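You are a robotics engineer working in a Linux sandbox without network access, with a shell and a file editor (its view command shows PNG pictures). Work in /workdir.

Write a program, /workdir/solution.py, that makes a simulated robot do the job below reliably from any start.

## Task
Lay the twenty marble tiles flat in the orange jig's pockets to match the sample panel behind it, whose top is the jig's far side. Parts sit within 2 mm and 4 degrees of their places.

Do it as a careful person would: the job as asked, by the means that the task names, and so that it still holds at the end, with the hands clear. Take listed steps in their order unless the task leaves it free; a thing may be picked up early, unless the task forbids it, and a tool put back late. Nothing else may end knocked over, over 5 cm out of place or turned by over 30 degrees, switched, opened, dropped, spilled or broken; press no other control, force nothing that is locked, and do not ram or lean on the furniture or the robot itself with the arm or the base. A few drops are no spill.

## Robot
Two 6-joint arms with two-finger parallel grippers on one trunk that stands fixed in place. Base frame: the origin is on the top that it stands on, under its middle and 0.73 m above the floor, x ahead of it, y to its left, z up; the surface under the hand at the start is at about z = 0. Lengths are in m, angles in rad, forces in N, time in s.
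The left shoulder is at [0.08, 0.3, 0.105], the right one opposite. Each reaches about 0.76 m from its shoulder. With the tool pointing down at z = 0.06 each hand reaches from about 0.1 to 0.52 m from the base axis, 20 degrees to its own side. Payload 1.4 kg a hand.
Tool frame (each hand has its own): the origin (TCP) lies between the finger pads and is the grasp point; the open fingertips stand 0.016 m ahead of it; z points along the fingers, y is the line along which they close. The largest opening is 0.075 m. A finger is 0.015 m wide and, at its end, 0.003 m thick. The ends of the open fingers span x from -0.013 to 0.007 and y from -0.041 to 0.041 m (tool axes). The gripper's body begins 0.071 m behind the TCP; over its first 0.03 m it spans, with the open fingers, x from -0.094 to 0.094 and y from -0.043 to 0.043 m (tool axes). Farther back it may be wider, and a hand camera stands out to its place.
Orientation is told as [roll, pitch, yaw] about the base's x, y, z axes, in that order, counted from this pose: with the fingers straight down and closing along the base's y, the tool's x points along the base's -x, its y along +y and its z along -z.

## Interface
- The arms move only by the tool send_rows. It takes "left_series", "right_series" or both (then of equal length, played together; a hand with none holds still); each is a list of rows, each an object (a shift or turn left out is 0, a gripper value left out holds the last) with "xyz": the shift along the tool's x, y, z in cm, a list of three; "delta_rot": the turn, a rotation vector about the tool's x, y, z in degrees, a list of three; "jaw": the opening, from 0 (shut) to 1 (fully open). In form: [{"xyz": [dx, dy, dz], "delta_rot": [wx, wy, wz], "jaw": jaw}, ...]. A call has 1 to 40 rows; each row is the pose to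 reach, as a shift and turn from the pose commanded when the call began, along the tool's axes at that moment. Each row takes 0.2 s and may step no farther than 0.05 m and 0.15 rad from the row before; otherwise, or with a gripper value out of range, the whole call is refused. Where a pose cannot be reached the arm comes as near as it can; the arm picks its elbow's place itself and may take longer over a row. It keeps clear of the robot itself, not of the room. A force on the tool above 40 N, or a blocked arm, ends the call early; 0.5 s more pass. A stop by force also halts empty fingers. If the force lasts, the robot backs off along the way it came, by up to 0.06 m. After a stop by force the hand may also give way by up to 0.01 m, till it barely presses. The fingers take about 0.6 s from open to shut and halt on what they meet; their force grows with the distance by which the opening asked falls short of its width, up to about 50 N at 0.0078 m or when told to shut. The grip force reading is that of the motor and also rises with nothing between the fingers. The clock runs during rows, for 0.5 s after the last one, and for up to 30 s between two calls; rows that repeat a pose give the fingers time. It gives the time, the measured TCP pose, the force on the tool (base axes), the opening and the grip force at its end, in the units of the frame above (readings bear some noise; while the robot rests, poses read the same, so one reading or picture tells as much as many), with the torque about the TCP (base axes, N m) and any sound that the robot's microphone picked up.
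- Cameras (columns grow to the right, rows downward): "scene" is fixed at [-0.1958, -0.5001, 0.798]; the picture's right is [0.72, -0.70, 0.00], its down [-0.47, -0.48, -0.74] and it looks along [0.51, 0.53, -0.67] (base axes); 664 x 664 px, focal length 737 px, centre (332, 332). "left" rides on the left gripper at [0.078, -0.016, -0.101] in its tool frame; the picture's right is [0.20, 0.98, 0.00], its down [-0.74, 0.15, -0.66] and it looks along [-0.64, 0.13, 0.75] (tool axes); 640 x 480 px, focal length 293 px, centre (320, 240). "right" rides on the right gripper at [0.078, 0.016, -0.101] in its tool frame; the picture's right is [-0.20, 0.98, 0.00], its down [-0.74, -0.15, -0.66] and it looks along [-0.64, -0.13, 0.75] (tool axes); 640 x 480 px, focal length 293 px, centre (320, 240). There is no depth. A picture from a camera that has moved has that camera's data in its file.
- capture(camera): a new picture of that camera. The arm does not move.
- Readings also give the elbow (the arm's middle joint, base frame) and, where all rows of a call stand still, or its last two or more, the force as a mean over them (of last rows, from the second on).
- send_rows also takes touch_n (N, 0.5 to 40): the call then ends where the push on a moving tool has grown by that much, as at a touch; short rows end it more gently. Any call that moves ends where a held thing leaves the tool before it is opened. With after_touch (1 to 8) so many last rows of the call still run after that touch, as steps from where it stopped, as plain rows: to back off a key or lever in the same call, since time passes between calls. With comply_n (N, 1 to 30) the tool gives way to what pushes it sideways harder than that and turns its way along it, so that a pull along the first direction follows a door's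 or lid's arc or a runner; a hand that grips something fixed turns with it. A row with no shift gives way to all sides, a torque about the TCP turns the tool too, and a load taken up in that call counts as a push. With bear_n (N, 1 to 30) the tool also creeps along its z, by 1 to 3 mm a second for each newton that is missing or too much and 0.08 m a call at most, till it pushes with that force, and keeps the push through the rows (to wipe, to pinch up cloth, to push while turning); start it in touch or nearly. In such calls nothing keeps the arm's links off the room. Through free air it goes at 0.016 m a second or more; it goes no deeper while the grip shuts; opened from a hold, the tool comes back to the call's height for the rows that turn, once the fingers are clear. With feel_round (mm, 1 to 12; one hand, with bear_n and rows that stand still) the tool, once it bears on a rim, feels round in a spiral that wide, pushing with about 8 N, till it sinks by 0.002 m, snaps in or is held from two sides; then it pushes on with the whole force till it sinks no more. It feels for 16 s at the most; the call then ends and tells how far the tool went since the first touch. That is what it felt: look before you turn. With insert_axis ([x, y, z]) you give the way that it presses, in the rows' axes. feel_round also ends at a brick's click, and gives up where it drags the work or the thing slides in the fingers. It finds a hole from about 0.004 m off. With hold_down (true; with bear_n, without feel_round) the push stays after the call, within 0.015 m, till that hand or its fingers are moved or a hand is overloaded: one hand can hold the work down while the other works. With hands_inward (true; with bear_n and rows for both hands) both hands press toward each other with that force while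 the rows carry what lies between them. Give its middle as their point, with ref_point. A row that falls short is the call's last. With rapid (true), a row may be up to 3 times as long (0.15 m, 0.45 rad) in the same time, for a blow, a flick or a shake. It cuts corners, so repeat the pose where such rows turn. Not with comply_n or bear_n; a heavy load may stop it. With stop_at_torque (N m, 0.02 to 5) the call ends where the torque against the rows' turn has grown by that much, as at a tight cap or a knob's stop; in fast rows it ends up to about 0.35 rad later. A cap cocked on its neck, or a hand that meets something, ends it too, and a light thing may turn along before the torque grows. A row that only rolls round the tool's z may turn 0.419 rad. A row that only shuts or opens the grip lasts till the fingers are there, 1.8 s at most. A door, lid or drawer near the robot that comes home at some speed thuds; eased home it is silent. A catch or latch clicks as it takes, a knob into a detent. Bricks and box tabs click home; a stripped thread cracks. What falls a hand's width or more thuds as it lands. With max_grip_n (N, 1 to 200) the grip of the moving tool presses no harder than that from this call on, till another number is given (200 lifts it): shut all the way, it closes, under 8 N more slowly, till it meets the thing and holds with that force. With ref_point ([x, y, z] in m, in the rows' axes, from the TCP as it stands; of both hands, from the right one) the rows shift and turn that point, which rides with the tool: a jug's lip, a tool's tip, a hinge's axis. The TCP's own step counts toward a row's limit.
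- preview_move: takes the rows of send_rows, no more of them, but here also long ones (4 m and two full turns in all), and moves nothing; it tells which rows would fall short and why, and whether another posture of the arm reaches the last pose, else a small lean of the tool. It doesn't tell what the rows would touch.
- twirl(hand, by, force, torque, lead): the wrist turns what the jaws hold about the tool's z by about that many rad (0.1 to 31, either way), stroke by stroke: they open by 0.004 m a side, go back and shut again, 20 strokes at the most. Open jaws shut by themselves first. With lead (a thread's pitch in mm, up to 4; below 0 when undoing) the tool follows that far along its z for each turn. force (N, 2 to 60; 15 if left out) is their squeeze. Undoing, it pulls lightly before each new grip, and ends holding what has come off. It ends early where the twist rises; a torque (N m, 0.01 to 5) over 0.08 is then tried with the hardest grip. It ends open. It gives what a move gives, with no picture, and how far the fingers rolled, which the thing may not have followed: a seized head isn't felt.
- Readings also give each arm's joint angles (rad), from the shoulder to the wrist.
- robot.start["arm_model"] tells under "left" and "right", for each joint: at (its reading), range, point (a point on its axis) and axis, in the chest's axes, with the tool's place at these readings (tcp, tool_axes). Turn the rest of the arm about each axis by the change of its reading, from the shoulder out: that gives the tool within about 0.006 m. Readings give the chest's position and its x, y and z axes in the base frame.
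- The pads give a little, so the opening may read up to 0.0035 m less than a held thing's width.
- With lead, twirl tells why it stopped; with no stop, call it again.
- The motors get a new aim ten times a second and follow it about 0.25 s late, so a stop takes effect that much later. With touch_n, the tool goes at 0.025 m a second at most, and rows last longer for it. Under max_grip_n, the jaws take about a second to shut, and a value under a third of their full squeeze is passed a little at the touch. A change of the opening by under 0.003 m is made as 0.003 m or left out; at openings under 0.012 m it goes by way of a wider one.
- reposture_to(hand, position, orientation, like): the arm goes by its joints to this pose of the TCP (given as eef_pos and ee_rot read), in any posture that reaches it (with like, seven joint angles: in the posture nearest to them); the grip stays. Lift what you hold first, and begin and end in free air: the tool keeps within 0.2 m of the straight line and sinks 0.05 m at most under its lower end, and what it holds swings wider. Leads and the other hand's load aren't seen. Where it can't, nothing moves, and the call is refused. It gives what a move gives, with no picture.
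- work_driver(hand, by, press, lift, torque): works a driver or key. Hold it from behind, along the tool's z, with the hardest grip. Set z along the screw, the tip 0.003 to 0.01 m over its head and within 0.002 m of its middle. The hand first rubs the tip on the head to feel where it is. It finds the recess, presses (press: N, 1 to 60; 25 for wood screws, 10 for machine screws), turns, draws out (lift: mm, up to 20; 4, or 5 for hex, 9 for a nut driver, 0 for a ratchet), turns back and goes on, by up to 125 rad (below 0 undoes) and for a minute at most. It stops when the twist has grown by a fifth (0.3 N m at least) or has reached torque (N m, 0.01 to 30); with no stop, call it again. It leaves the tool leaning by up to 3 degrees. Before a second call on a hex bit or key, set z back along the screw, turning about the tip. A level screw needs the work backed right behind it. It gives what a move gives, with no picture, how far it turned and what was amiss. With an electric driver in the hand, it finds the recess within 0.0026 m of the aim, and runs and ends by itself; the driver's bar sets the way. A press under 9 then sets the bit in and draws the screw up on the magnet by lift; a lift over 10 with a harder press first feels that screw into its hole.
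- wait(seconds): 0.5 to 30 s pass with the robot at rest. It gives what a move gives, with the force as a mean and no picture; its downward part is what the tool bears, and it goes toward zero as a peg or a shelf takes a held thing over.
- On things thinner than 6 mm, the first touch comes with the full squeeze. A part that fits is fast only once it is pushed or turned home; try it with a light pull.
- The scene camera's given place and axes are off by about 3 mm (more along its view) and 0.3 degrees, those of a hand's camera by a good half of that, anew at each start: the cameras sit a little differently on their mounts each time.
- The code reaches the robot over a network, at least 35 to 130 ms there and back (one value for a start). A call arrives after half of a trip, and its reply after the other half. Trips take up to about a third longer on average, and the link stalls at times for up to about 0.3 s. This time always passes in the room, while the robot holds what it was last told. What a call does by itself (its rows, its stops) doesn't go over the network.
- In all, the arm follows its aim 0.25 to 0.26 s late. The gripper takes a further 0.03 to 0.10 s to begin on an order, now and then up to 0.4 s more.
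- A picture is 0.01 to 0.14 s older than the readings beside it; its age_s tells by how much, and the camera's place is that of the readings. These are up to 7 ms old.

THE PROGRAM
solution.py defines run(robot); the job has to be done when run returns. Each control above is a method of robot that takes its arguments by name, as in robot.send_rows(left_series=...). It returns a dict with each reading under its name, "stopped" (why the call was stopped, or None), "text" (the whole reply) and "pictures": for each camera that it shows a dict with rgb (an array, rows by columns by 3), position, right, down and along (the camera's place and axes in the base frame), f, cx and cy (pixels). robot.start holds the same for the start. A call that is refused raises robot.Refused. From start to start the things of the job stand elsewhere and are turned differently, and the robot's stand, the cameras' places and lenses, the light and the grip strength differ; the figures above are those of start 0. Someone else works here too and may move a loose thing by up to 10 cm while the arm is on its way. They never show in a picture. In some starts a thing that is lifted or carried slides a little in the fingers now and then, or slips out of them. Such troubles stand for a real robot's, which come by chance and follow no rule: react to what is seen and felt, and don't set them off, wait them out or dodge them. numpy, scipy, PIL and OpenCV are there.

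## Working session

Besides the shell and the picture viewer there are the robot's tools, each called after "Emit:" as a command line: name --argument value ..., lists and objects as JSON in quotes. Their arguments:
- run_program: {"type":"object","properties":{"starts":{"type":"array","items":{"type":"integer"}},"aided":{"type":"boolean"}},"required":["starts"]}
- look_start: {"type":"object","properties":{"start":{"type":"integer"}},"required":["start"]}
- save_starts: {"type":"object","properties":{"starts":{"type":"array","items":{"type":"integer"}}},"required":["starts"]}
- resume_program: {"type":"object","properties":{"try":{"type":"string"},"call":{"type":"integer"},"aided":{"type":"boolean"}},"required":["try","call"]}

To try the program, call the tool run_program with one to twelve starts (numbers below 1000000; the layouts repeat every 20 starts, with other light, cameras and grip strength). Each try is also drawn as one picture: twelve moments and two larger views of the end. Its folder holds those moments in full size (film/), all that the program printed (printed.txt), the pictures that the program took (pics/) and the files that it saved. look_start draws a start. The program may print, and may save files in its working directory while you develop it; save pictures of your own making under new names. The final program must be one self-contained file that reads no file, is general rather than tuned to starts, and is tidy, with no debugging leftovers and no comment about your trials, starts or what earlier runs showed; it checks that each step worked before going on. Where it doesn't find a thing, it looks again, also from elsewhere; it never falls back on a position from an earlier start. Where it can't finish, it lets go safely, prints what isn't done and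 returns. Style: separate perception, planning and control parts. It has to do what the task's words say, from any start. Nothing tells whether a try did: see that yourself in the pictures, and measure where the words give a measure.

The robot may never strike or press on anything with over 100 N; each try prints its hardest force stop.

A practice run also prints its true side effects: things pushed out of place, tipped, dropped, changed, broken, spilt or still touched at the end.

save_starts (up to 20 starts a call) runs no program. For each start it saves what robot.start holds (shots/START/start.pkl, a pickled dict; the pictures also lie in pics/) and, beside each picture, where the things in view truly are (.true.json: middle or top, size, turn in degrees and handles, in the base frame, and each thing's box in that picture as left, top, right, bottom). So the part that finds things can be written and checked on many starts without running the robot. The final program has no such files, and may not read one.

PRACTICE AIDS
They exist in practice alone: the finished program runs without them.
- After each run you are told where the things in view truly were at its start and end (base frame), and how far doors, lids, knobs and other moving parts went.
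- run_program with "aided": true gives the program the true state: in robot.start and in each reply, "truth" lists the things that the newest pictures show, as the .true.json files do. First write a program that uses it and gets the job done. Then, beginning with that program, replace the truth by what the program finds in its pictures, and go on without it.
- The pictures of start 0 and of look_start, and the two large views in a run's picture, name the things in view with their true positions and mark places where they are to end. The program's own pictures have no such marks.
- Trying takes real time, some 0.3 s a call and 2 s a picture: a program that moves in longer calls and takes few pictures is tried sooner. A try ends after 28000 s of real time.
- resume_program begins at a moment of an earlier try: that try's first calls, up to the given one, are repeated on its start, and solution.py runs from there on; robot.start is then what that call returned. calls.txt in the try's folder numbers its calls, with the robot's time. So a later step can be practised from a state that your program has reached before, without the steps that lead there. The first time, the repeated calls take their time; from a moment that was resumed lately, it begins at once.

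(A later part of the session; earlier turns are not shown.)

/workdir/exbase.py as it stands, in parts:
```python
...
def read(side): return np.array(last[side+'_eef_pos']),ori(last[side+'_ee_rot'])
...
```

```bash
cd /workdir && cat t19.py; cat ev.sh; cat fin.py; cat parts/z_dev.py
```

```text
# offline planner test on scene pictures
from dev import *
J=pickle.load(open('v/jigs.pkl','rb'))
class R: pass
PAT=dict(zip(POCKETS,[dict(w='white',g='green',r='red',y='yellow')[c] for c in 'wwwwrggggyggggywwwwr']))
for s in (map(int,sys.argv[1:]) if sys.argv[1:] else range(20)):
    r=R(); r.start=start(s); job=Job(r); b=job.bench=Bench(J[s]); pl=job.planner=Planner(b,job.hands)
    t0=time.time(); job.study_scene(*job.scene_view(r.start)); n0=len(b.loose); t1=time.time()-t0
    T=[]
    for f in glob.glob(f'shots/{s}/pics/000_*.true.json'):
        for x in json.load(open(f))['things']:
            c=x['name'].split()[0]
            if c in TILE_SIZES and not any(np.linalg.norm(t.xy-x['centre'][:2])<.01 for t in T): T.append(Tile(c,make_pose(turn_z(x['yaw']*DEG),[*x['centre'][:2],.0075])))
    extra=[t for t in b.loose if not any(same_place(t,u) for u in T)]
    b.loose=T+extra; b.pattern=PAT; b.bare=b.open.copy(); n=len(b.loose)
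    out=[];act='left';bad=[];t0=time.time()
    def go(h,goal):
        o=job.hands[other_side(h.side)]; o.read=pl.parking[o.side]; o.calibration.read=o.read; o.calibration.PLAY=0
        rt=pl.route(h,pl.hover(h,goal))
        if rt is None: bad.append('noroute')
        elif len(rt)>30: bad.append(len(rt))
        h.read=pl.hover(h,goal); h.calibration.read=h.read
    for i in range(40):
        m=pl.next_move(act)
        if m is None: break
        if isinstance(m,Drag):
            out.append(f'<drag {m.side[0]} {round(np.arccos(-m.rake[2,2])/DEG)} {m.shift}>'); m.tile.pose=m.tile.pose@make_pose(position=m.shift); continue
        act=m.side; h=job.hands[act]; h.opening=grip_width(m.tile,m.grasp); go(h,m.tile.pose@m.grasp)
        h.load=Tile(m.tile.colour,inverse(m.grasp)); b.loose.remove(m.tile); tilt=round(np.arccos(-m.grasp[2,2])/DEG)
        c=pl.work_cost(act,(m.tile.pose@m.grasp)[None])[0]-(tilt/17)**2
        p=pl.pocket_place(h,m.pocket)
        if p is not None: b.mark_laid(m.pocket); out.append(f'{act[0]}{tilt or ""}'+('!' if c>1.5 else ''))
        else:
            p=pl.ground_place(h,m.pocket); out.append(f'[{act[0].upper()}{tilt}'+('!' if c>1.5 else '')+']')
            if p is None: out.append('NOROOM'); break
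            b.loose.append(Tile(m.tile.colour,p))
        go(h,p@inverse(h.load.pose)); h.load=None
    print(s,'scene',n0,round(t1,1),'known',n,'laid',len(b.laid),' '.join(out),bad,'left',[(t.colour,t.xy.round(3).tolist(),round(yaw_of(t.pose)/DEG)) for t in b.loose],'park',[round(joint_angles(S,pl.parking[S])[0]/DEG) for S in SIDES],round(time.time()-t0),flush=True)
#!/bin/bash
for d in runs/$(printf %03d $1)_*; do echo "== $d"; grep "SETBACK\|HUNT\|hunted\|stray\|NIP\|nipped\|RESCUE\|PUT\|DRAG\|SEARCH\|SURVEYED\|inspected\|Not done\|Stopped\|Error\|END\|CAP\|eased False\|mount" $d/printed.txt | grep -v "^Setback" | cut -c1-${2:-170}; done
# the last close pictures of each try of a run
import sys,glob,cv2,numpy as np
ims=[]
for k in sys.argv[1:]:
  for d in sorted(glob.glob('runs/%03d_*'%int(k))):
    fs=sorted((f for f in glob.glob(d+'/pics/*.png') if 'scene' not in f),key=lambda f:int(f.split('/')[-1].split('_')[0]))[-3:]
    for f in fs if len(fs)==3 else []:
        im=cv2.imread(f)[:360,80:560].copy(); cv2.putText(im,d[5:],(5,20),0,.7,(255,0,255),2); ims.append(im)
cv2.imwrite('v/a.png',np.vstack([np.hstack(ims[i:i+3]) for i in range(0,len(ims),3)]))


# ---- development only
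import pickle, time as _time, traceback
class Recorder:
    def __init__(self, robot):
        self._r = robot; self.start = robot.start; self.Refused = robot.Refused; self.log = []; self.n = 0; self.truth = None; self.t = 0
    def __getattr__(self, name):
        f = getattr(self._r, name)
        def call(**kw):
            self.n += 1
            try: r = f(**kw)
            except self.Refused as e:
                self.log.append((name, kw, ('refused', str(e)))); raise
            k = dict(r); k.pop('text', None) if name != 'preview_move' and not r.get('stopped') else 0
            if 'truth' in r: self.truth = r['truth']
            if 'time' in r: self.t = r['time']
            if r.get('pictures'): k['pictures'] = {c: {a: b for a, b in p.items() if a != 'rgb'} for c, p in r['pictures'].items()}
            self.log.append((name, kw, k)); return r
        return call
np.set_printoptions(precision=2, suppress=True, linewidth=200)
_D = dict(states={}, rec=None, lays=0, picks=0)
def _say(*a): print(f"[{_D['rec'].n} {_D['rec'].t:.0f}s]", *a, flush=True)
def _u(step): return np.round(np.r_[step[:3] / MM, step[3:] / DEG], 1).tolist()
def _pk(t): return (t.colour, t.pose.copy(), t.prior, t.support, t.seen, t.size)
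def _wrap(cls, name, before=None, after=None):
    f = getattr(cls, name)
    def g(self, *a, **k):
        c = before(self, *a, **k) if before else None
        r = f(self, *a, **k)
        if after: after(self, c, r, *a, **k)
        return r
    setattr(cls, name, g)
def _study_before(b, view, held=None, *a, **k):
    H = _D['job'].hands[_D['job'].active]
    _D['states'][_D['rec'].n] = dict(prior=view.prior, jig=b.jig, loose=[_pk(t) for t in b.loose], laid={p: _pk(t) for p, t in b.laid.items()},
        held=_pk(H.load_in_world()) if held else None, hands={s: dict(mount=h.mount, opening=h.opening, pose=h.pose) for s, h in _D['job'].hands.items()}, pattern=b.pattern)
def _study_after(b, c, r, view, held=None, *a, **k):
    s = _D['states'][_D['rec'].n]; s['pose'] = view.pose
    _say('   look inn', _u(difference(view.pose, view.prior[0])), 'jig %d/%.2f' % pooled_support([view] + list(b.laid.values())),
         'meas', None if r is None else len(r), 'loose', len(b.loose),
         (f'held {held.support:.2f}/{held.match:.2f} ' + str(_u(difference(view.prior[0] @ inverse(view.pose) @ held.pose, s['held'][1])))
          + (' SLID' if not np.allclose(held.prior[0], s['held'][1]) else '')) if held else '')
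_wrap(Bench, 'study', _study_before, _study_after)
def _doubts(b): return ' '.join('%d:%+.1f%s' % (POCKETS.index(p), t.seating, 'M' if t.is_missing else '') for p, t in b.laid.items() if t.seating < PLAIN_SEATING or t.is_missing)
_wrap(Bench, 'weigh_laid', None, lambda b, c, r, *a: _doubts(b) and _say('     doubt', _doubts(b)))
def _tile(t): return '%s %s %s yaw %d tilt %d' % (t.colour, np.round(np.array(t.size) / MM).astype(int).tolist(), t.pose[:3, 3].round(3).tolist(), round(yaw_of(t.pose) / DEG), round(np.arccos(min(t.pose[2, 2], 1)) / DEG))
_wrap(Job, 'pick', lambda j, m: _say('PICK', m.side, _tile(m.tile), 'w', round(grip_width(m.tile, m.grasp) / MM),
      'tilt', round(np.arccos(min(1, -m.grasp[2, 2])) / DEG), 'rim', m.by_rim, 'pocket', POCKETS.index(m.pocket)))
_wrap(Job, 'lay', lambda j, h, *a: _say('LAY', POCKETS.index(j.move.pocket)), lambda j, c, r, h, *a: _say('  laid', len(j.bench.laid), 'seating %.1f' % j.bench.laid[j.move.pocket].seating, _u(difference(j.bench.laid[j.move.pocket].likeliest, j.bench.laid[j.move.pocket].pose))))
_wrap(Job, 'put_down', None, lambda j, c, r, h: _say('PUT', _tile((j.fallen or j.bench.loose)[-1])))
_wrap(Job, 'drag', lambda j, d: _say('DRAG', d.side, _tile(d.tile), d.shift, 'tilt', round(np.arccos(min(1, -d.rake[2, 2])) / DEG), 'tip', (apply(d.rake, [0, 0, TIP])[:2] / MM).round()))
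_wrap(Job, 'rescue', lambda j, m: _say('RESCUE', m.side, _tile(m.tile), 'w', round(grip_width(m.tile, m.grasp) / MM), 'tip', (apply(m.tile.pose @ m.grasp, [0, 0, TIP]) / MM).round().tolist(), 'tilt', round(np.arccos(min(1, -(m.tile.pose @ m.grasp)[2, 2])) / DEG)))
_wrap(Job, 'nip_home', lambda j, t: _say('NIP', t.nips, _tile(t), '%.1f' % t.seating, _u(difference(t.likeliest, t.pose))), lambda j, c, r, t: _say('  nipped %.1f' % t.seating, t.nips, _u(difference(t.likeliest, t.pose))))
_wrap(Job, 'hunt', lambda j, t, r, **k: _say('HUNT', _tile(t), r, k), lambda j, c, r, *a, **k: _say('  hunted', r))
_wrap(Job, 'inspect', lambda j: _say('INSPECT'), lambda j, c, r: _say('  inspected', ' '.join('%.0f' % j.bench.laid[p].seating for p in POCKETS)))
_wrap(Job, 'ease_in', lambda j, h, p: _say('  ease from', _u(difference(h.pose @ h.load.pose, p))), lambda j, c, r, h, p: _say('  eased', r, _u(difference(h.pose @ h.load.pose, p))))
_wrap(Job, 'looks_round', lambda j: _say('SEARCH', [_tile(t) for t in j.bench.loose]))
_wrap(Job, 'survey', None, lambda j, c, r: _say('SURVEYED', j.bench.jig[:2, 3].round(4), round(yaw_of(j.bench.jig) / DEG, 2), ''.join(c[0] for c in j.bench.pattern.values()), len(j.bench.loose)))
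_wrap(Job, 'anchor_world', lambda j: _say('ANCHOR', j.bench.jig[:2, 3].round(4), [(h.calibration.base_shift / MM).round(1) for h in j.hands.values()]))
_wrap(Job, '__init__', lambda j, r: _D.update(job=j))
_wrap(Hand, 'check_mount', None, lambda h, c, r, p: h.mount_quality < 9 and _say('   mount', h.side, round(h.mount_quality, 2), _u(difference(h.mount, h.stated_mount))))
_wrap(Calibration, 'learn', lambda c, m, v: _say('   align inn', _u(difference(v.pose, v.prior[0])), v.seen, round(v.support, 2)) if _D['rec'].n not in _D['states'] else 0)
_wrap(Setback, '__init__', lambda s, *a: _say('SETBACK', *a))
_find_stray = find_stray
def find_stray(views, *a):
    t0 = _time.process_time(); t = _find_stray(views, *a); _say('   stray', len(views), t and (_tile(t), round(t.match, 2)), 'cpu %.1f' % (_time.process_time() - t0)); return t
class _Cap(Exception): pass
def _cap(j):
    if _D['rec'].t > _D.get('cap', 1700): _say('CAP'); j.setbacks = 999
_wrap(Job, 'step', None, lambda j, c, r: _cap(j))
_run = run
def run(robot):
    rec = _D['rec'] = Recorder(robot); t0 = _time.process_time()
    try: _run(rec)
    except Exception: traceback.print_exc(); print(traceback.format_exc())
    finally:
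        _say('END cpu', round(_time.process_time() - t0))
        pickle.dump(dict(start=rec.start, log=rec.log, states=_D['states']), open('log.pkl', 'wb'))
```

```bash
cd /workdir && (OMP_NUM_THREADS=1 timeout 560 python t19.py 0 1 2 3 4 5 6 7 8 9 > v/t19a.txt 2>&1 & OMP_NUM_THREADS=1 timeout 560 python t19.py 10 11 12 13 14 15 16 17 18 19 > v/t19b.txt 2>&1; wait); cut -c1-330 v/t19a.txt v/t19b.txt
```

```text
0 scene 15 2.3 known 19 laid 19 l l l l l l l l5 l5 l5 r r r5 r5 r10 r5 l15 l20 l15! [] left [] park [30, -70] 17
1 scene 16 2.5 known 19 laid 19 l l l l5 l5 l5 l5 l10 r r r r r r r r10 r10 l15 r20 [] left [] park [0, -70] 17
2 scene 17 2.7 known 18 laid 18 l l l l l l l l l l l10 l10 l5 r5 r5 r10 l20 [L35] l [60, 60] left [] park [50, -70] 24
3 scene 14 1.8 known 18 laid 18 l l l l l l l l l l5 r r r5 r10 r10 r10 l10 l10! [60] left [] park [30, -70] 15
4 scene 18 2.9 known 19 laid 19 l l l l l l l l l5 l l l5 l5 r5 r15 r15 l15 [R0] l [L30!] l [60, 60, 60, 60] left [] park [50, -70] 29
5 scene 18 2.8 known 20 laid 20 l l l l l5 l5 l5 l10 r r r r r r r r10 r5 r10 r10 r20 [60, 60] left [] park [0, -70] 19
6 scene 13 2.0 known 18 laid 18 l l l l l l l l5 l10 r r5 r5 r5 r r5 l10 [R30] l5 [L40!] l [60, 60, 60, 60, 60, 60, 60] left [] park [30, -70] 26
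7 scene 17 2.6 known 20 laid 20 l l l l l l l l l l l l5 l r r r r r5 r5! [L35!] l [60, 60, 60, 60] left [] park [40, -70] 26
8 scene 14 2.4 known 18 laid 18 l l l l l l l5 l l10 r r r r5 r r5 r5 l15! [L25] l5 [60, 60] left [] park [10, -70] 22
9 scene 15 2.5 known 19 laid 19 l l l l l l5 l5 l10 r r r r r r r5 r5 r10 l10 l15 [60] left [] park [10, -70] 17
10 scene 19 2.5 known 20 laid 20 l l l l l l l l l l l l l5 l10 l5 l l10 l20 l20! [L30] l [60] left [] park [70, -70] 27
11 scene 20 3.3 known 20 laid 20 l l l l l l l l l l l l l l l5 l l10 l10 l15 l20 [60] left [] park [70, -70] 20
12 scene 19 2.8 known 19 laid 19 l l l l l l l l l l l l5 l5 l15 r5 r5 r10 r15 l20! [60, 60] left [] park [50, -70] 15
13 scene 14 2.2 known 19 laid 19 l l l l l l l l l5 l r r r r r5 r10 r10 r10! l15 [] left [] park [20, -70] 17
14 scene 14 2.4 known 18 laid 18 l l l l l5 l5 l5 r r r r r r5 r15 r15 l15 l20 r20 [60, 60] left [] park [0, -70] 15
15 scene 17 2.7 known 19 laid 19 l l l l l l l l l5 l10 r r r r r r5 r10 r10 l15 [60] left [] park [30, -70] 17
16 scene 13 2.3 known 18 laid 18 l l l l l l l l l5 l l r r r r5 r10 r5 [L35!] l [60] left [] park [30, -70] 22
17 scene 17 3.9 known 19 laid 19 l l l l l5 l5 l10 l10 r r r r r r5 r10 r5 l5 [R25] l [R25] r5 [60] left [] park [10, -70] 27
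18 scene 18 3.0 known 20 laid 20 l l l l l l l l l5 l5 l5 l5 r r r5 r5 r10 r10 r5 r20 [60] left [] park [30, -70] 18
19 scene 17 3.2 known 19 laid 19 l l l l l l l l l l5 l5 l5 l r5 r5 r10 r15 l20 [L40!] l [60, 60, 60] left [] park [50, -70] 25
```

```bash
cd /workdir && cat parts/[a-z]_*.py > solution.py && python -c "import ast;ast.parse(open('solution.py').read())"
```

```text
(no output)
```

Emit:
run_program --starts '[176,184,187,186,78,199]' --aided true

```text
start 176: the program ran to its end; ended at 1089 s after 661 calls; force stops 0; side effects: none; picture: runs/041_start176/film.png
truly, at the start (base frame, m): white marble tile middle [0.144, -0.053, 0.008], turned -100.0 degrees; white marble tile middle [0.36, -0.244, 0.008], turned -100.0 degrees; green marble tile middle [0.306, 0.333, 0.008], turned -104.0 degrees; green marble tile middle [0.206, -0.135, 0.008], turned -72.0 degrees; red marble square middle [0.388, 0.423, 0.008], turned 77.0 degrees; white marble tile middle [0.249, 0.258, 0.008], turned -89.0 degrees; yellow marble square middle [0.676, -0.118, 0.008], turned -75.0 degrees; green marble tile middle [0.384, 0.357, 0.008], turned -88.0 degrees; white marble tile middle [0.285, -0.283, 0.008], turned -92.0 degrees; green marble tile middle [0.154, 0.316, 0.008], turned -65.0 degrees; green marble tile middle [0.348, 0.236, 0.008], turned -99.0 degrees; green marble tile middle [0.378, -0.138, 0.008], turned -89.0 degrees; white marble tile middle [0.323, -0.135, 0.008], turned -105.0 degrees; white marble tile middle [0.494, -0.157, 0.008], turned -37.0 degrees; yellow marble square middle [0.273, 0.431, 0.008], turned 175.0 degrees; green marble tile middle [0.196, 0.162, 0.008], turned -114.0 degrees
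truly, at the end (base frame, m): white marble tile middle [0.424, 0.08, 0.016], turned -90.0 degrees; white marble tile middle [0.333, -0.01, 0.016], turned -90.0 degrees; green marble tile middle [0.272, 0.11, 0.016], turned 90.0 degrees; green marble tile middle [0.408, 0.036, 0.016], turned 0.0 degrees; red marble square middle [0.303, 0.004, 0.016], turned 0.0 degrees; white marble tile middle [0.363, 0.11, 0.016], turned 90.0 degrees; yellow marble square middle [0.393, 0.005, 0.016], turned 0.0 degrees; green marble tile middle [0.318, 0.125, 0.016], turned 180.0 degrees; white marble tile middle [0.288, -0.026, 0.016], turned -180.0 degrees; green marble tile middle [0.424, -0.01, 0.016], turned 90.0 degrees; green marble tile middle [0.334, 0.08, 0.016], turned 90.0 degrees; green marble tile middle [0.378, -0.025, 0.016], turned 0.0 degrees; white marble tile middle [0.273, 0.02, 0.016], turned -90.0 degrees; white marble tile middle [0.318, 0.035, 0.016], turned 0.0 degrees; yellow marble square middle [0.304, 0.094, 0.016], turned 90.0 degrees; green marble tile middle [0.288, 0.066, 0.016], turned -180.0 degrees
 692/0.96 meas 0 loose 0 
[615 980s]   laid 19 seating 2.6 [-0.0, 0.4, 0.0, 0.0, 0.0, 0.0]
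[615 980s] SEARCH []
[617 987s]    look inn [-0.0, -0.0, -0.0, -0.0, 0.0, -0.0] jig 164/0.80 meas 0 loose 0 
[619 992s]    look inn [0.0, -0.0, 0.0, 0.0, -0.0, -0.0] jig 3/1.00 meas 0 loose 0 
[621 999s]    look inn [0.0, 0.0, 0.0, 0.0, 0.0, 0.0] jig 0/0.00 meas 0 loose 0 
[624 1008s]    look inn [0.0, 0.0, 0.0, 0.0, 0.0, 0.0] jig 0/0.00 meas 0 loose 0 
[626 1014s]    look inn [0.0, 0.0, 0.0, 0.0, 0.0, 0.0] jig 0/0.00 meas 0 loose 0 
[629 1024s]    look inn [-0.1, -0.0, -2.8, -0.1, -0.0, -0.0] jig 0/0.00 meas 1 loose 1 
[629 1024s] PICK left yellow [27, 27, 15] [0.261, 0.432, 0.008] yaw 85 tilt 0 w 27 tilt 0 rim True pocket 14
[631 1028s]    look inn [-0.0, -0.0, -0.1, -0.0, -0.0, -0.0] jig 0/0.00 meas 1 loose 1 
[633 1030s]    look inn [-0.0, -0.1, -0.2, 0.0, -0.0, 0.0] jig 0/0.00 meas 1 loose 1 
[635 1035s] LAY 14
[637 1038s]    look inn [-0.2, -0.5, 0.4, 0.1, -0.0, 0.0] jig 642/0.98 meas 0 loose 0 held 0.91/0.58 [0.1, -0.0, 0.0, -0.5, -0.0, -0.0]
[640 1042s]    look inn [-0.1, -0.3, -0.2, 0.0, 0.0, -0.0] jig 669/0.96 meas 0 loose 0 held 0.93/0.62 [-0.2, 0.5, 1.2, 0.0, -0.2, -0.1]
[644 1045s]    look inn [0.5, 0.6, -0.0, 0.0, -0.0, 0.1] jig 673/0.96 meas 0 loose 0 held 0.91/0.66 [-0.0, -0.0, 0.6, -0.3, -0.1, -0.2]
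[647 1048s]    look inn [-0.1, -0.4, -0.3, -0.0, 0.0, -0.0] jig 666/0.97 meas 0 loose 0 held 0.96/0.68 [-0.3, 0.5, 1.2, -0.0, -0.1, -0.0]
[647 1048s]   ease from [-0.3, -0.2, 10.0, 0.3, -0.2, 0.1]
[648 1053s]   eased True [-0.5, 0.1, 1.4, 0.0, -0.5, 0.4]
[652 1057s]    look inn [-0.4, -0.0, -0.4, -0.1, -0.1, 0.1] jig 833/0.99 meas 0 loose 0 
[652 1057s]      doubt 14:+1.5
[652 1057s]   laid 20 seating 1.5 [0.4, -0.4, 0.0, 0.0, 0.0, 0.0]
[652 1057s] INSPECT
[654 1064s]    look inn [0.3, -0.3, 0.7, 0.0, 0.0, -0.0] jig 801/0.98 meas 0 loose 0 
[654 1064s]      doubt 12:+1.1 11:+1.3 0:+0.0 4:+0.4 3:+1.4 8:+0.6 13:+0.6 10:-0.6 1:+0.1 19:+1.2 5:+0.4 7:-1.7 16:+1.5 17:-3.7 2:+1.0 9:+1.6 6:+0.3 14:+0.3
[656 1073s]    look inn [-0.2, -0.4, 0.1, 0.0, -0.1, 0.0] jig 956/0.98 meas 0 loose 0 
[656 1073s]      doubt 19:+1.9 17:-2.4 6:+2.3
[658 1080s]    look inn [-0.2, -0.1, 0.0, -0.1, 0.0, -0.0] jig 949/0.99 meas 0 loose 0 
[658 1080s]      doubt 17:+1.6
[660 1084s]    look inn [-0.8, 0.1, -0.5, 0.1, -0.3, -0.1] jig 544/0.98 meas 0 loose 0 
[660 1084s]   inspected 7 7 7 7 5 5 7 8 6 6 7 7 9 11 6 5 9 10 6 7
All twenty tiles lie in their pockets.
[661 1089s] END cpu 136

start 184: the program ran to its end; ended at 1117 s after 634 calls; force stops 1, the hardest at 40 N; side effects: none; picture: runs/041_start184/film.png
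truly, at the start (base frame, m): white marble tile middle [0.172, -0.027, 0.008], turned -88.0 degrees; white marble tile middle [0.367, -0.158, 0.008], turned -97.0 degrees; green marble tile middle [0.301, 0.457, 0.008], turned -101.0 degrees; green marble tile middle [0.299, -0.146, 0.008], turned -112.0 degrees; red marble square middle [0.486, 0.193, 0.008], turned 108.0 degrees; white marble tile middle [0.158, 0.266, 0.008], turned -92.0 degrees; yellow marble square middle [0.444, -0.147, 0.008], turned 90.0 degrees; green marble tile middle [0.355, 0.466, 0.008], turned -81.0 degrees; white marble tile middle [0.116, -0.104, 0.008], turned 153.0 degrees; green marble tile middle [0.232, 0.353, 0.008], turned -36.0 degrees; green marble tile middle [0.355, 0.379, 0.008], turned -90.0 degrees; green marble tile middle [0.373, -0.023, 0.008], turned -95.0 degrees; white marble tile middle [0.303, -0.01, 0.008], turned -4.0 degrees; white marble tile middle [0.503, -0.071, 0.008], turned -91.0 degrees; yellow marble square middle [0.499, 0.37, 0.008], turned -97.0 degrees; green marble tile middle [0.305, 0.309, 0.008], turned -75.0 degrees
truly, at the end (base frame, m): white marble tile middle [0.317, 0.135, 0.016], turned 0.0 degrees; white marble tile middle [0.288, 0.074, 0.016], turned 180.0 degrees; green marble tile middle [0.272, 0.21, 0.016], turned -90.0 degrees; green marble tile middle [0.378, 0.075, 0.016], turned 0.0 degrees; red marble square middle [0.394, 0.195, 0.016], turned 180.0 degrees; white marble tile middle [0.363, 0.21, 0.016], turned -90.0 degrees; yellow marble square middle [0.394, 0.105, 0.016], turned 180.0 degrees; green marble tile middle [0.317, 0.225, 0.016], turned 0.0 degrees; white marble tile middle [0.377, 0.165, 0.016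], turned -180.0 degrees; green marble tile middle [0.288, 0.165, 0.016], turned 0.0 degrees; green marble tile middle [0.332, 0.18, 0.016], turned -90.0 degrees; green marble tile middle [0.424, 0.09, 0.016], turned -90.0 degrees; white marble tile middle [0.273, 0.121, 0.016], turned 90.0 degrees; white marble tile middle [0.332, 0.09, 0.016], turned -90.0 degrees; yellow marble square middle [0.303, 0.195, 0.016], turned 0.0 degrees; green marble tile middle [0.408, 0.134, 0.016], turned -180.0 degrees
.5, 0.1, 0.4, -0.1, 0.1, 0.0] jig 32/1.00 meas 1 loose 1 
[594 1017s] LAY 3
[595 1021s] SETBACK a white tile slipped out of the fingers
Setback: a white tile slipped out of the fingers
[596 1023s] HUNT white [57, 27, 15] [0.271, 0.194, 0.065] yaw 93 tilt 0 0.075 {}
[598 1027s]    look inn [0.2, -0.7, -1.5, 0.0, -0.2, 0.2] jig 758/0.99 meas 1 loose 1 
[598 1027s]   hunted True
[598 1027s] PICK left white [57, 27, 15] [0.202, 0.187, 0.008] yaw 100 tilt 0 w 27 tilt 0 rim True pocket 3
[600 1034s]    look inn [1.8, 0.2, -0.7, -0.1, 0.1, 0.1] jig 543/0.98 meas 1 loose 1 
[602 1036s]    look inn [0.3, -0.1, 0.1, -0.1, 0.1, -0.0] jig 462/0.96 meas 1 loose 1 
[605 1042s] LAY 3
[607 1045s]    look inn [0.0, -0.6, 0.3, 0.1, 0.1, 0.0] jig 530/0.99 meas 0 loose 0 held 1.00/0.48 [-0.2, 0.6, 0.0, 1.4, 0.0, 0.1]
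[610 1049s]    look inn [0.8, -0.2, 0.1, 0.0, 0.1, -0.1] jig 527/0.96 meas 0 loose 0 held 1.00/0.55 [-0.4, 1.1, 0.9, 1.5, 0.0, 0.3]
[610 1049s]   ease from [0.5, 0.6, 9.7, -0.2, -0.0, -0.1]
[613 1059s]   eased False [0.4, 1.7, 4.6, 0.6, -0.0, 0.2]
[616 1061s]    look inn [-0.6, -0.0, -0.0, 0.1, -0.2, -0.0] jig 552/0.95 meas 0 loose 0 held 1.00/0.55 [-0.4, 1.1, 0.8, 1.5, -0.0, 0.2]
[618 1063s]    look inn [-0.2, -0.3, -0.2, 0.0, -0.1, 0.0] jig 534/0.95 meas 0 loose 0 held 1.00/0.56 [-0.4, 1.1, 0.9, 1.6, 0.0, 0.2]
[618 1063s]   ease from [0.1, -0.3, 7.3, 0.1, -0.1, -0.1]
[619 1067s]   eased True [-0.8, -0.0, 1.9, 0.0, -0.1, 0.2]
[623 1072s]    look inn [0.7, 0.4, -0.7, -0.1, 0.1, 0.0] jig 777/0.98 meas 0 loose 0 
[623 1072s]      doubt 3:+0.5
[623 1072s]   laid 20 seating 0.5 [0.0, -0.8, 0.0, 0.0, 0.0, 0.0]
[623 1072s] INSPECT
[625 1079s]    look inn [0.1, -0.3, -0.9, -0.1, 0.0, 0.1] jig 776/0.99 meas 0 loose 0 
[625 1079s]      doubt 4:+0.6 12:+0.3 5:-0.2 11:+1.0 15:+1.6 8:+1.4 10:-0.8 13:+1.0 14:-0.7 6:+0.8 19:+0.8 2:-1.5 1:-0.2 18:+1.9 17:-1.5 7:-1.8 16:+1.6 9:+1.3 0:+0.5 3:+1.1
[627 1087s]    look inn [1.0, 0.0, -1.7, -0.1, -0.1, 0.1] jig 965/0.98 meas 0 loose 0 
[627 1087s]      doubt 4:+1.0 10:+2.1 13:+1.2 19:+2.2 17:+1.8
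[629 1094s]    look inn [0.0, 0.4, 0.2, 0.1, -0.0, -0.0] jig 987/0.96 meas 0 loose 0 
[629 1094s]      doubt 4:+1.3
[631 1104s]    look inn [1.3, -0.4, -0.7, 0.1, 0.2, 0.0] jig 714/0.98 meas 0 loose 0 
[631 1104s]      doubt 4:+1.5
[633 1113s]    look inn [1.0, 0.5, -0.0, -0.1, 0.3, 0.2] jig 870/0.98 meas 0 loose 0 
[633 1113s]   inspected 6 7 6 6 4 8 5 9 6 6 5 6 5 8 6 5 9 3 5 6
All twenty tiles lie in their pockets.
[634 1117s] END cpu 145

start 187: the program ran to its end; ended at 985 s after 580 calls; force stops 0; side effects: none; picture: runs/041_start187/film.png
truly, at the start (base frame, m): white marble tile middle [0.159, -0.072, 0.008], turned -104.0 degrees; white marble tile middle [0.3, -0.205, 0.008], turned -94.0 degrees; green marble tile middle [0.254, 0.401, 0.008], turned -106.0 degrees; green marble tile middle [0.245, -0.228, 0.008], turned -101.0 degrees; red marble square middle [0.146, 0.116, 0.008], turned -94.0 degrees; white marble tile middle [0.154, 0.285, 0.008], turned -67.0 degrees; yellow marble square middle [0.039, -0.162, 0.008], turned -45.0 degrees; green marble tile middle [0.328, 0.375, 0.008], turned -91.0 degrees; white marble tile middle [0.077, -0.078, 0.008], turned -71.0 degrees; green marble tile middle [0.204, 0.424, 0.008], turned -92.0 degrees; green marble tile middle [0.296, 0.297, 0.008], turned -90.0 degrees; green marble tile middle [0.331, -0.097, 0.008], turned -85.0 degrees; white marble tile middle [0.267, -0.082, 0.008], turned -95.0 degrees; white marble tile middle [0.445, -0.086, 0.008], turned -150.0 degrees; yellow marble square middle [0.413, 0.444, 0.008], turned -24.0 degrees; green marble tile middle [0.215, 0.289, 0.008], turned -81.0 degrees
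truly, at the end (base frame, m): white marble tile middle [0.329, 0.115, 0.016], turned 180.0 degrees; white marble tile middle [0.238, 0.024, 0.016], turned -180.0 degrees; green marble tile middle [0.267, 0.175, 0.016], turned -180.0 degrees; red marble square middle [0.253, 0.054, 0.016], turned 0.0 degrees; white marble tile middle [0.313, 0.16, 0.016], turned -90.0 degrees; yellow marble square middle [0.253, 0.145, 0.016], turned 0.0 degrees; green marble tile middle [0.282, 0.129, 0.016], turned 90.0 degrees; white marble tile middle [0.223, 0.071, 0.016], turned -90.0 degrees; green marble tile middle [0.222, 0.16, 0.016], turned -90.0 degrees; green marble tile middle [0.373, 0.039, 0.016], turned 90.0 degrees; green marble tile middle [0.312, 0.07, 0.016], turned -90.0 degrees; white marble tile middle [0.374, 0.13, 0.016], turned -90.0 degrees; white marble tile middle [0.283, 0.04, 0.016], turned 91.0 degrees; yellow marble square middle [0.343, 0.055, 0.016], turned -91.0 degrees; green marble tile middle [0.238, 0.116, 0.016], turned 0.0 degrees; red marble square middle [0.344, 0.145, 0.016], turned 0.0 degrees
 0.0]
[532 877s]   eased True [0.3, -0.1, 0.2, 0.2, -0.1, 0.2]
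[536 881s]    look inn [-0.3, -0.1, -0.7, -0.0, -0.0, 0.0] jig 767/0.98 meas 0 loose 1 
[536 881s]      doubt 14:+0.4
[536 881s]   laid 19 seating 0.4 [0.0, 0.0, 0.0, 0.0, 0.0, 0.0]
[536 881s] PICK left white [57, 27, 15] [0.151, 0.285, 0.007] yaw 112 tilt 0 w 57 tilt 40 rim False pocket 3
[538 887s]    look inn [-0.3, -0.8, -2.8, -0.1, -0.3, -0.1] jig 99/0.99 meas 1 loose 1 
[538 887s]      doubt 14:+0.4
[541 891s]    look inn [-0.3, -0.4, 0.1, 0.1, -0.1, -0.0] jig 3/1.00 meas 1 loose 1 
[541 891s]      doubt 14:+0.4
[545 903s]    look inn [0.5, -0.8, -0.5, 0.1, 0.1, -0.1] jig 561/0.98 meas 0 loose 0 held 1.00/0.85 [0.0, -0.7, -0.2, 0.3, -0.1, -0.3]
[549 910s] PUT white [57, 27, 15] [0.335, 0.258, 0.008] yaw -160 tilt 0
[549 910s] PICK left white [57, 27, 15] [0.335, 0.258, 0.008] yaw -160 tilt 0 w 27 tilt 0 rim True pocket 3
[551 914s]    look inn [-0.6, 0.4, -0.0, -0.2, 0.0, -0.1] jig 267/0.94 meas 1 loose 1 
[554 918s]    look inn [-0.4, -0.7, 0.3, 0.0, 0.1, -0.1] jig 211/0.94 meas 1 loose 1 
[557 923s] LAY 3
[559 928s]    look inn [0.5, 0.1, -0.4, -0.0, 0.2, 0.0] jig 528/0.98 meas 0 loose 0 held 0.98/0.51 [-0.6, 1.7, 3.4, 0.6, 0.1, 0.3]
[564 932s]    look inn [0.1, -0.6, 0.9, 0.2, -0.0, -0.1] jig 525/0.98 meas 0 loose 0 held 1.00/0.53 [-0.4, 1.3, 1.6, 1.6, 0.1, 0.4]
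[564 932s]   ease from [-0.1, -0.3, 6.0, 1.6, 0.2, -0.1]
[565 937s]   eased True [-0.1, 0.1, 2.1, 0.2, -0.2, 0.1]
[569 941s]    look inn [-0.1, -0.0, -0.7, -0.1, -0.0, 0.0] jig 733/0.99 meas 0 loose 0 
[569 941s]      doubt 3:+2.2
[569 941s]   laid 20 seating 2.2 [0.0, 0.0, 0.0, 0.0, 0.0, 0.0]
[569 941s] INSPECT
[571 949s]    look inn [-0.2, 1.0, -0.7, -0.0, 0.0, -0.1] jig 775/0.99 meas 0 loose 0 
[571 949s]      doubt 19:+1.8 12:+0.9 4:+0.1 0:+1.1 5:+1.8 10:-0.6 11:+0.7 13:+0.2 6:+1.3 2:+1.2 1:+0.4 9:+0.8 16:+1.1 17:-2.3 15:+1.6 7:-0.8 8:+1.9 14:-0.7 3:+1.5
[573 956s]    look inn [0.1, -0.7, -0.9, -0.1, -0.1, 0.1] jig 967/0.98 meas 0 loose 0 
[573 956s]      doubt 4:+1.6 10:+1.8 13:+1.6 9:+2.1
[575 963s]    look inn [0.4, 1.1, -0.2, -0.0, -0.1, 0.0] jig 981/0.98 meas 0 loose 0 
[575 963s]      doubt 4:+1.9
[577 972s]    look inn [0.0, -0.2, -0.9, -0.1, 0.2, 0.0] jig 709/0.99 meas 0 loose 0 
[577 972s]      doubt 4:+2.3
[579 981s]    look inn [0.5, -0.2, 0.1, -0.0, 0.2, 0.1] jig 871/0.99 meas 0 loose 0 
[579 981s]   inspected 6 7 8 8 3 5 6 13 6 7 8 7 7 7 5 5 7 6 6 8
All twenty tiles lie in their pockets.
[580 985s] END cpu 140

start 186: the program ran to its end; ended at 1144 s after 696 calls; force stops 0; side effects: none; picture: runs/041_start186/film.png
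truly, at the start (base frame, m): white marble tile middle [0.216, -0.086, 0.008], turned -62.0 degrees; white marble tile middle [0.364, -0.219, 0.008], turned -90.0 degrees; green marble tile middle [0.311, 0.315, 0.008], turned -98.0 degrees; green marble tile middle [0.308, -0.224, 0.008], turned -91.0 degrees; red marble square middle [0.679, 0.236, 0.008], turned -167.0 degrees; white marble tile middle [0.218, 0.18, 0.008], turned -115.0 degrees; yellow marble square middle [0.6, -0.125, 0.008], turned 164.0 degrees; green marble tile middle [0.369, 0.337, 0.008], turned -83.0 degrees; white marble tile middle [0.108, -0.167, 0.008], turned 132.0 degrees; green marble tile middle [0.192, 0.3, 0.008], turned -76.0 degrees; green marble tile middle [0.366, 0.262, 0.008], turned -85.0 degrees; green marble tile middle [0.363, -0.125, 0.008], turned -92.0 degrees; white marble tile middle [0.3, -0.122, 0.008], turned -112.0 degrees; white marble tile middle [0.514, -0.193, 0.008], turned -77.0 degrees; yellow marble square middle [0.495, 0.334, 0.008], turned 0.0 degrees; green marble tile middle [0.29, 0.221, 0.008], turned -93.0 degrees
truly, at the end (base frame, m): white marble tile middle [0.378, 0.065, 0.016], turned 0.0 degrees; white marble tile middle [0.272, 0.02, 0.016], turned -90.0 degrees; green marble tile middle [0.319, 0.125, 0.016], turned 180.0 degrees; green marble tile middle [0.378, -0.025, 0.016], turned 0.0 degrees; red marble square middle [0.393, 0.095, 0.016], turned 90.0 degrees; white marble tile middle [0.362, 0.11, 0.016], turned 90.0 degrees; yellow marble square middle [0.393, 0.005, 0.016], turned -90.0 degrees; green marble tile middle [0.333, 0.08, 0.016], turned 90.0 degrees; white marble tile middle [0.288, -0.025, 0.016],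 turned 180.0 degrees; green marble tile middle [0.273, 0.111, 0.016], turned -90.0 degrees; green marble tile middle [0.362, 0.02, 0.016], turned 90.0 degrees; green marble tile middle [0.424, -0.01, 0.016], turned -90.0 degrees; white marble tile middle [0.424, 0.08, 0.016], turned -90.0 degrees; white marble tile middle [0.318, 0.035, 0.016], turned -180.0 degrees; yellow marble square middle [0.303, 0.095, 0.016], turned -2.0 degrees; green marble tile middle [0.288, 0.066, 0.016], turned -180.0 degrees
eas 0 loose 1 
[638 1010s] DRAG right yellow [27, 27, 15] [0.605, -0.122, 0.007] yaw 73 tilt 0 [0.   0.06 0.  ] tilt 35 tip [  3. -26.]
[641 1023s]    look inn [0.1, 0.2, 2.0, -0.0, 0.1, 0.0] jig 75/0.96 meas 1 loose 1 
[650 1038s]    look inn [0.0, -0.0, -0.2, -0.0, 0.1, 0.0] jig 0/0.00 meas 1 loose 1 
[650 1038s] PICK right yellow [27, 27, 15] [0.552, -0.106, 0.008] yaw 73 tilt 0 w 27 tilt 10 rim False pocket 9
[652 1042s]    look inn [-1.7, 1.1, -1.4, -0.1, -0.1, 0.0] jig 44/0.93 meas 1 loose 1 
[656 1047s]    look inn [-0.0, 0.1, -0.2, -0.0, 0.0, 0.0] jig 0/0.00 meas 1 loose 1 
[660 1060s]    look inn [1.7, 0.2, -0.5, -0.1, -0.1, -0.0] jig 296/0.96 meas 0 loose 0 held 0.94/0.73 [-0.7, 0.6, -0.7, -0.1, -0.1, 0.4]
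[664 1068s] PUT yellow [27, 27, 15] [0.233, -0.107, 0.008] yaw 140 tilt 0
[664 1068s] PICK left yellow [27, 27, 15] [0.233, -0.107, 0.008] yaw 140 tilt 0 w 27 tilt 5 rim True pocket 9
[667 1079s]    look inn [-0.2, 0.1, -0.3, -0.0, -0.0, 0.0] jig 0/0.00 meas 1 loose 1 
[670 1082s]    look inn [-0.2, -0.1, 0.4, 0.1, -0.1, 0.0] jig 0/0.00 meas 1 loose 1 
[675 1089s] LAY 9
[677 1092s]    look inn [-0.2, 0.5, -0.5, -0.0, 0.0, 0.0] jig 863/0.99 meas 0 loose 0 held 0.96/0.54 [0.2, 0.2, 0.4, 0.8, 0.1, 0.0]
[680 1094s]    look inn [0.2, -0.7, 0.0, 0.1, 0.1, -0.1] jig 944/0.99 meas 0 loose 0 held 0.94/0.53 [0.2, 0.0, -0.0, -0.7, 0.0, -0.1]
[680 1094s]   ease from [-0.2, -0.1, 8.4, -1.5, 0.1, -0.0]
[681 1099s]   eased True [1.0, 0.7, 0.5, -0.6, 0.0, 0.2]
[685 1103s]    look inn [-0.4, 0.3, 0.1, -0.0, -0.1, 0.0] jig 933/0.98 meas 0 loose 0 
[685 1103s]      doubt 9:-0.0
[685 1103s]   laid 20 seating -0.0 [-1.7, 3.5, 5.0, 0.0, 0.0, 0.0]
[687 1110s]    look inn [0.1, -0.2, -1.5, 0.2, 0.1, 0.0] jig 989/0.98 meas 0 loose 0 
[687 1110s]      doubt 9:+1.4
[689 1117s]    look inn [0.0, 0.6, -0.3, -0.2, -0.0, -0.1] jig 817/0.99 meas 0 loose 0 
[689 1117s] INSPECT
[691 1122s]    look inn [-0.4, 0.3, -1.2, -0.1, -0.1, 0.1] jig 968/0.97 meas 0 loose 0 
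[691 1122s]      doubt 0:-0.4 12:+0.2 10:-0.2 2:-0.6 11:+0.3 14:+0.7 8:-0.5 5:+0.4 19:-0.6 16:-1.9 18:+0.3 1:+0.6 7:+0.5 6:+2.1 17:+1.8 15:+0.5 4:+0.5 9:+0.1
[693 1131s]    look inn [-0.7, 0.6, -0.9, 0.0, -0.2, -0.1] jig 986/0.99 meas 0 loose 0 
[693 1131s]      doubt 10:+1.7 14:+1.3 16:+2.2 7:+1.9 4:+1.7
[695 1138s]    look inn [0.9, -1.6, -0.7, 0.0, -0.1, 0.0] jig 980/0.97 meas 0 loose 0 
[695 1138s]   inspected 10 7 7 6 3 7 6 5 4 7 4 6 6 6 6 5 7 9 10 6
All twenty tiles lie in their pockets.
[696 1144s] END cpu 141

start 78: the program ran to its end; ended at 954 s after 590 calls; force stops 0; side effects: none; picture: runs/041_start78/film.png
truly, at the start (base frame, m): white marble tile middle [0.196, -0.07, 0.008], turned -90.0 degrees; white marble tile middle [0.373, -0.238, 0.008], turned -74.0 degrees; green marble tile middle [0.285, 0.366, 0.008], turned -100.0 degrees; red marble square middle [0.485, 0.354, 0.008], turned -85.0 degrees; white marble tile middle [0.178, 0.204, 0.008], turned -66.0 degrees; yellow marble square middle [0.448, -0.078, 0.008], turned 25.0 degrees; green marble tile middle [0.337, 0.35, 0.008], turned -96.0 degrees; white marble tile middle [0.122, -0.164, 0.008], turned 136.0 degrees; green marble tile middle [0.222, 0.344, 0.008], turned -116.0 degrees; green marble tile middle [0.345, 0.231, 0.008], turned -100.0 degrees; green marble tile middle [0.373, -0.147, 0.008], turned -100.0 degrees; white marble tile middle [0.275, -0.091, 0.008], turned -163.0 degrees; white marble tile middle [0.439, -0.256, 0.008], turned -78.0 degrees; yellow marble square middle [0.483, 0.194, 0.008], turned -48.0 degrees; green marble tile middle [0.231, 0.228, 0.008], turned -92.0 degrees; red marble square middle [0.537, -0.121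, 0.008], turned -165.0 degrees
truly, at the end (base frame, m): white marble tile middle [0.378, 0.065, 0.016], turned 0.0 degrees; white marble tile middle [0.288, -0.026, 0.016], turned 180.0 degrees; green marble tile middle [0.318, 0.126, 0.016], turned -180.0 degrees; green marble tile middle [0.378, -0.026, 0.016], turned 0.0 degrees; red marble square middle [0.393, 0.095, 0.016], turned 90.0 degrees; white marble tile middle [0.363, 0.111, 0.016], turned -90.0 degrees; yellow marble square middle [0.393, 0.005, 0.016], turned 0.0 degrees; green marble tile middle [0.333, 0.081, 0.016], turned 90.0 degrees; white marble tile middle [0.273, 0.02, 0.016], turned 90.0 degrees; green marble tile middle [0.273, 0.11, 0.016], turned 90.0 degrees; green marble tile middle [0.364, 0.02, 0.016], turned 90.0 degrees; green marble tile middle [0.423, -0.01, 0.016], turned -90.0 degrees; white marble tile middle [0.424, 0.081, 0.016], turned -90.0 degrees; white marble tile middle [0.333, -0.01, 0.016], turned -89.0 degrees; yellow marble square middle [0.304, 0.095, 0.016], turned -90.0 degrees; green marble tile middle [0.288, 0.066, 0.016], turned -180.0 degrees
0.12, 0.007] yaw 15 tilt 0 w 27 tilt 20 rim True pocket 19
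[540 858s]    look inn [-0.4, -0.1, 0.7, 0.1, -0.2, 0.0] jig 130/0.97 meas 1 loose 1 
[540 858s]      doubt 18:+1.1
[543 862s]    look inn [-0.1, -0.0, -0.4, 0.0, -0.2, 0.0] jig 130/0.97 meas 1 loose 1 
[543 862s]      doubt 18:+1.1
[548 866s]    look inn [-0.1, 0.0, -0.4, 0.0, -0.1, 0.0] jig 130/0.97 meas 1 loose 1 
[548 866s]      doubt 18:+1.1
[550 871s] LAY 19
[552 875s]    look inn [0.8, -1.0, 0.5, 0.3, 0.3, 0.1] jig 837/0.98 meas 0 loose 0 held 0.98/0.63 [-1.2, -0.0, 0.5, 0.1, 0.7, -0.1]
[557 880s]    look inn [0.1, 0.1, 0.1, 0.0, 0.1, 0.0] jig 807/0.96 meas 0 loose 0 held 0.97/0.80 [-0.0, -0.0, -0.2, 0.1, 0.4, -0.0]
[560 882s]    look inn [-0.4, 0.2, 0.1, -0.0, 0.0, 0.1] jig 787/0.95 meas 0 loose 0 held 0.97/0.85 [-0.0, 0.0, -0.2, 0.1, 0.4, -0.0]
[560 882s]   ease from [-0.1, 0.5, 8.0, -0.0, 0.1, 0.2]
[561 887s]   eased True [0.2, 0.8, 3.7, 0.3, -0.2, 0.4]
[565 891s]    look inn [0.3, -0.2, -0.3, 0.0, -0.0, -0.0] jig 923/0.96 meas 0 loose 0 
[565 891s]      doubt 19:-0.6
[565 891s]   laid 20 seating -0.6 [-2.1, 0.8, 2.5, 0.0, 11.1, 0.0]
[567 898s]    look inn [-1.0, -0.5, -0.9, 0.2, -0.3, -0.1] jig 944/0.96 meas 0 loose 0 
[567 898s]      doubt 19:-1.7
[569 907s]    look inn [0.7, 0.4, 0.1, -0.0, 0.0, -0.0] jig 891/0.96 meas 0 loose 0 
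[569 907s]      doubt 19:-3.7
[569 907s] NIP [] red [27, 27, 15] [0.302, 0.006, 0.016] yaw 0 tilt 0 -3.7 [-2.1, -0.4, 2.5, -0.1, 11.1, 1.2]
[572 918s]    look inn [-0.5, -0.1, -0.5, 0.1, -0.2, -0.0] jig 1001/0.92 meas 0 loose 0 
[572 918s]      doubt 19:-5.4
[574 920s]    look inn [0.2, -0.0, 0.0, 0.0, 0.0, -0.0] jig 1009/0.92 meas 0 loose 0 
[574 920s]      doubt 19:-7.3
[583 929s]    look inn [0.1, -0.0, -1.3, 0.1, -0.0, 0.1] jig 984/0.95 meas 0 loose 0 
[583 929s]      doubt 19:+0.9
[583 929s]   nipped 0.9 [True] [-0.4, -0.4, 0.0, 0.0, 0.0, 0.0]
[583 929s] INSPECT
[585 932s]    look inn [-0.4, -0.4, -0.3, -0.0, -0.0, 0.1] jig 967/0.98 meas 0 loose 0 
[585 932s]      doubt 12:-0.3 0:+0.0 3:+1.4 2:+0.8 10:+1.0 8:-0.6 11:+2.4 4:+0.8 5:+1.0 14:+1.2 1:+1.1 17:+0.8 7:+0.5 16:+0.9 15:+0.5 9:-0.1 6:+2.2 18:+0.0 19:+1.4
[587 942s]    look inn [-0.6, 0.7, -1.1, 0.1, -0.3, -0.0] jig 985/0.99 meas 0 loose 0 
[587 942s]      doubt 8:-0.0 4:+1.8 14:+1.4 17:+1.5
[589 949s]    look inn [1.3, -1.9, -0.7, -0.1, -0.1, 0.2] jig 986/0.99 meas 0 loose 0 
[589 949s]   inspected 8 7 6 5 3 7 8 8 4 5 4 6 7 7 7 6 10 8 6 6
All twenty tiles lie in their pockets.
[590 954s] END cpu 119

start 199: the program ran to its end; ended at 1149 s after 782 calls; force stops 0; side effects: none; picture: runs/041_start199/film.png
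truly, at the start (base frame, m): white marble tile middle [0.185, 0.098, 0.008], turned -118.0 degrees; white marble tile middle [0.358, -0.119, 0.008], turned 117.0 degrees; green marble tile middle [0.282, 0.423, 0.008], turned -79.0 degrees; green marble tile middle [0.23, -0.047, 0.008], turned -67.0 degrees; red marble square middle [0.457, 0.567, 0.008], turned -9.0 degrees; white marble tile middle [0.22, 0.339, 0.008], turned -93.0 degrees; yellow marble square middle [0.59, -0.018, 0.008], turned 175.0 degrees; green marble tile middle [0.347, 0.473, 0.008], turned 175.0 degrees; white marble tile middle [0.189, -0.154, 0.008], turned -93.0 degrees; green marble tile middle [0.215, 0.47, 0.008], turned -112.0 degrees; green marble tile middle [0.367, 0.331, 0.008], turned -65.0 degrees; green marble tile middle [0.377, -0.02, 0.008], turned -99.0 degrees; white marble tile middle [0.301, -0.08, 0.008], turned -96.0 degrees; white marble tile middle [0.503, -0.073, 0.008], turned -53.0 degrees; yellow marble square middle [0.493, 0.165, 0.008], turned -90.0 degrees; green marble tile middle [0.303, 0.318, 0.008], turned -73.0 degrees
truly, at the end (base frame, m): white marble tile middle [0.378, 0.164, 0.016], turned -180.0 degrees; white marble tile middle [0.288, 0.075, 0.016], turned 180.0 degrees; green marble tile middle [0.288, 0.166, 0.016], turned 0.0 degrees; green marble tile middle [0.378, 0.075, 0.016], turned 0.0 degrees; red marble square middle [0.392, 0.195, 0.016], turned -90.0 degrees; white marble tile middle [0.363, 0.21, 0.016], turned -90.0 degrees; yellow marble square middle [0.393, 0.105, 0.016], turned -90.0 degrees; green marble tile middle [0.318, 0.226, 0.016], turned 180.0 degrees; white marble tile middle [0.272, 0.12, 0.016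], turned 90.0 degrees; green marble tile middle [0.272, 0.21, 0.016], turned -90.0 degrees; green marble tile middle [0.334, 0.18, 0.016], turned -90.0 degrees; green marble tile middle [0.424, 0.09, 0.016], turned -90.0 degrees; white marble tile middle [0.424, 0.179, 0.016], turned -90.0 degrees; white marble tile middle [0.317, 0.135, 0.016], turned 180.0 degrees; yellow marble square middle [0.303, 0.195, 0.016], turned -90.0 degrees; green marble tile middle [0.362, 0.12, 0.016], turned -90.0 degrees
  look inn [0.6, 0.3, -0.1, -0.2, -0.1, -0.0] jig 820/0.97 meas 0 loose 1 
[733 1046s]      doubt 4:+1.7
[733 1046s]   laid 19 seating 1.7 [-0.8, -0.0, 0.0, 0.0, 0.0, 0.0]
[733 1046s] PICK left yellow [27, 27, 15] [0.605, -0.016, 0.007] yaw -4 tilt 0 w 27 tilt 45 rim False pocket 9
[735 1053s]    look inn [-0.9, -0.1, 3.1, -0.0, 0.1, -0.0] jig 680/0.98 meas 1 loose 1 
[735 1053s]      doubt 4:+1.7
[740 1058s]    look inn [1.3, -0.1, -2.1, 0.0, -0.2, 0.0] jig 680/0.98 meas 1 loose 1 
[740 1058s]      doubt 4:+1.7
[748 1076s]    look inn [0.0, 0.0, 0.0, 0.0, 0.0, 0.0] jig 680/0.98 meas 0 loose 0 held 1.00/0.77 [0.1, 0.0, 0.3, -0.0, 0.1, 0.0]
[748 1076s]      doubt 4:+1.7
[753 1084s] PUT yellow [27, 27, 15] [0.344, -0.031, 0.007] yaw 20 tilt 0
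[753 1084s] PICK left yellow [27, 27, 15] [0.344, -0.031, 0.007] yaw 20 tilt 0 w 27 tilt 0 rim True pocket 9
[755 1091s]    look inn [-0.1, -0.2, -0.3, 0.0, 0.1, -0.0] jig 224/1.00 meas 1 loose 1 
[755 1091s]      doubt 4:+1.7
[758 1094s]    look inn [-0.3, 0.3, 0.8, -0.1, -0.1, -0.0] jig 149/1.00 meas 1 loose 1 
[758 1094s]      doubt 4:+1.7
[763 1101s] LAY 9
[765 1105s]    look inn [0.1, 0.1, 0.3, 0.1, 0.1, 0.0] jig 837/0.99 meas 0 loose 0 held 0.85/0.56 [-0.1, 0.4, 0.7, 1.4, -0.0, 0.0]
[765 1105s]      doubt 4:+1.7
[768 1108s]    look inn [-0.0, -0.2, -0.5, -0.0, 0.1, -0.0] jig 900/0.99 meas 0 loose 0 held 0.91/0.57 [0.3, 0.2, 0.6, -0.9, 0.0, 0.1]
[768 1108s]      doubt 4:+1.7
[768 1108s]   ease from [0.2, 0.2, 9.3, -2.2, -0.1, 0.4]
[769 1112s]   eased True [0.3, -0.1, 0.4, -0.3, 0.0, 0.2]
[773 1116s]    look inn [-0.0, -0.3, -0.8, -0.1, -0.0, -0.0] jig 891/0.97 meas 0 loose 0 
[773 1116s]      doubt 4:+1.7 9:+0.5
[773 1116s]   laid 20 seating 0.5 [0.0, 0.0, 0.0, 0.0, 0.0, 0.0]
[773 1116s] INSPECT
[775 1120s]    look inn [1.1, -0.1, 0.2, 0.1, -0.0, 0.1] jig 903/0.98 meas 0 loose 0 
[775 1120s]      doubt 11:+0.8 3:+1.2 2:+0.5 8:-0.8 10:+0.5 12:-0.0 0:-1.3 7:+0.1 5:+0.8 14:+0.9 6:+1.3 1:+1.3 18:-0.1 17:+1.0 16:+0.9 19:-0.5 15:-0.7 4:+0.4 9:+0.5
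[777 1130s]    look inn [-0.6, 0.5, 0.6, -0.3, -0.1, 0.1] jig 925/0.98 meas 0 loose 0 
[777 1130s]      doubt 7:+1.1 14:+1.8 16:+1.8 15:+2.4 4:+2.1
[779 1137s]    look inn [0.9, -0.5, -0.3, 0.0, 0.0, 0.1] jig 978/0.98 meas 0 loose 0 
[779 1137s]      doubt 7:+2.3
[781 1144s]    look inn [-0.6, -0.2, -0.5, 0.1, -0.1, 0.1] jig 706/0.99 meas 0 loose 0 
[781 1144s]   inspected 7 8 7 12 5 6 5 7 6 6 8 8 8 6 4 6 9 10 12 7
All twenty tiles lie in their pockets.
[782 1149s] END cpu 149
```

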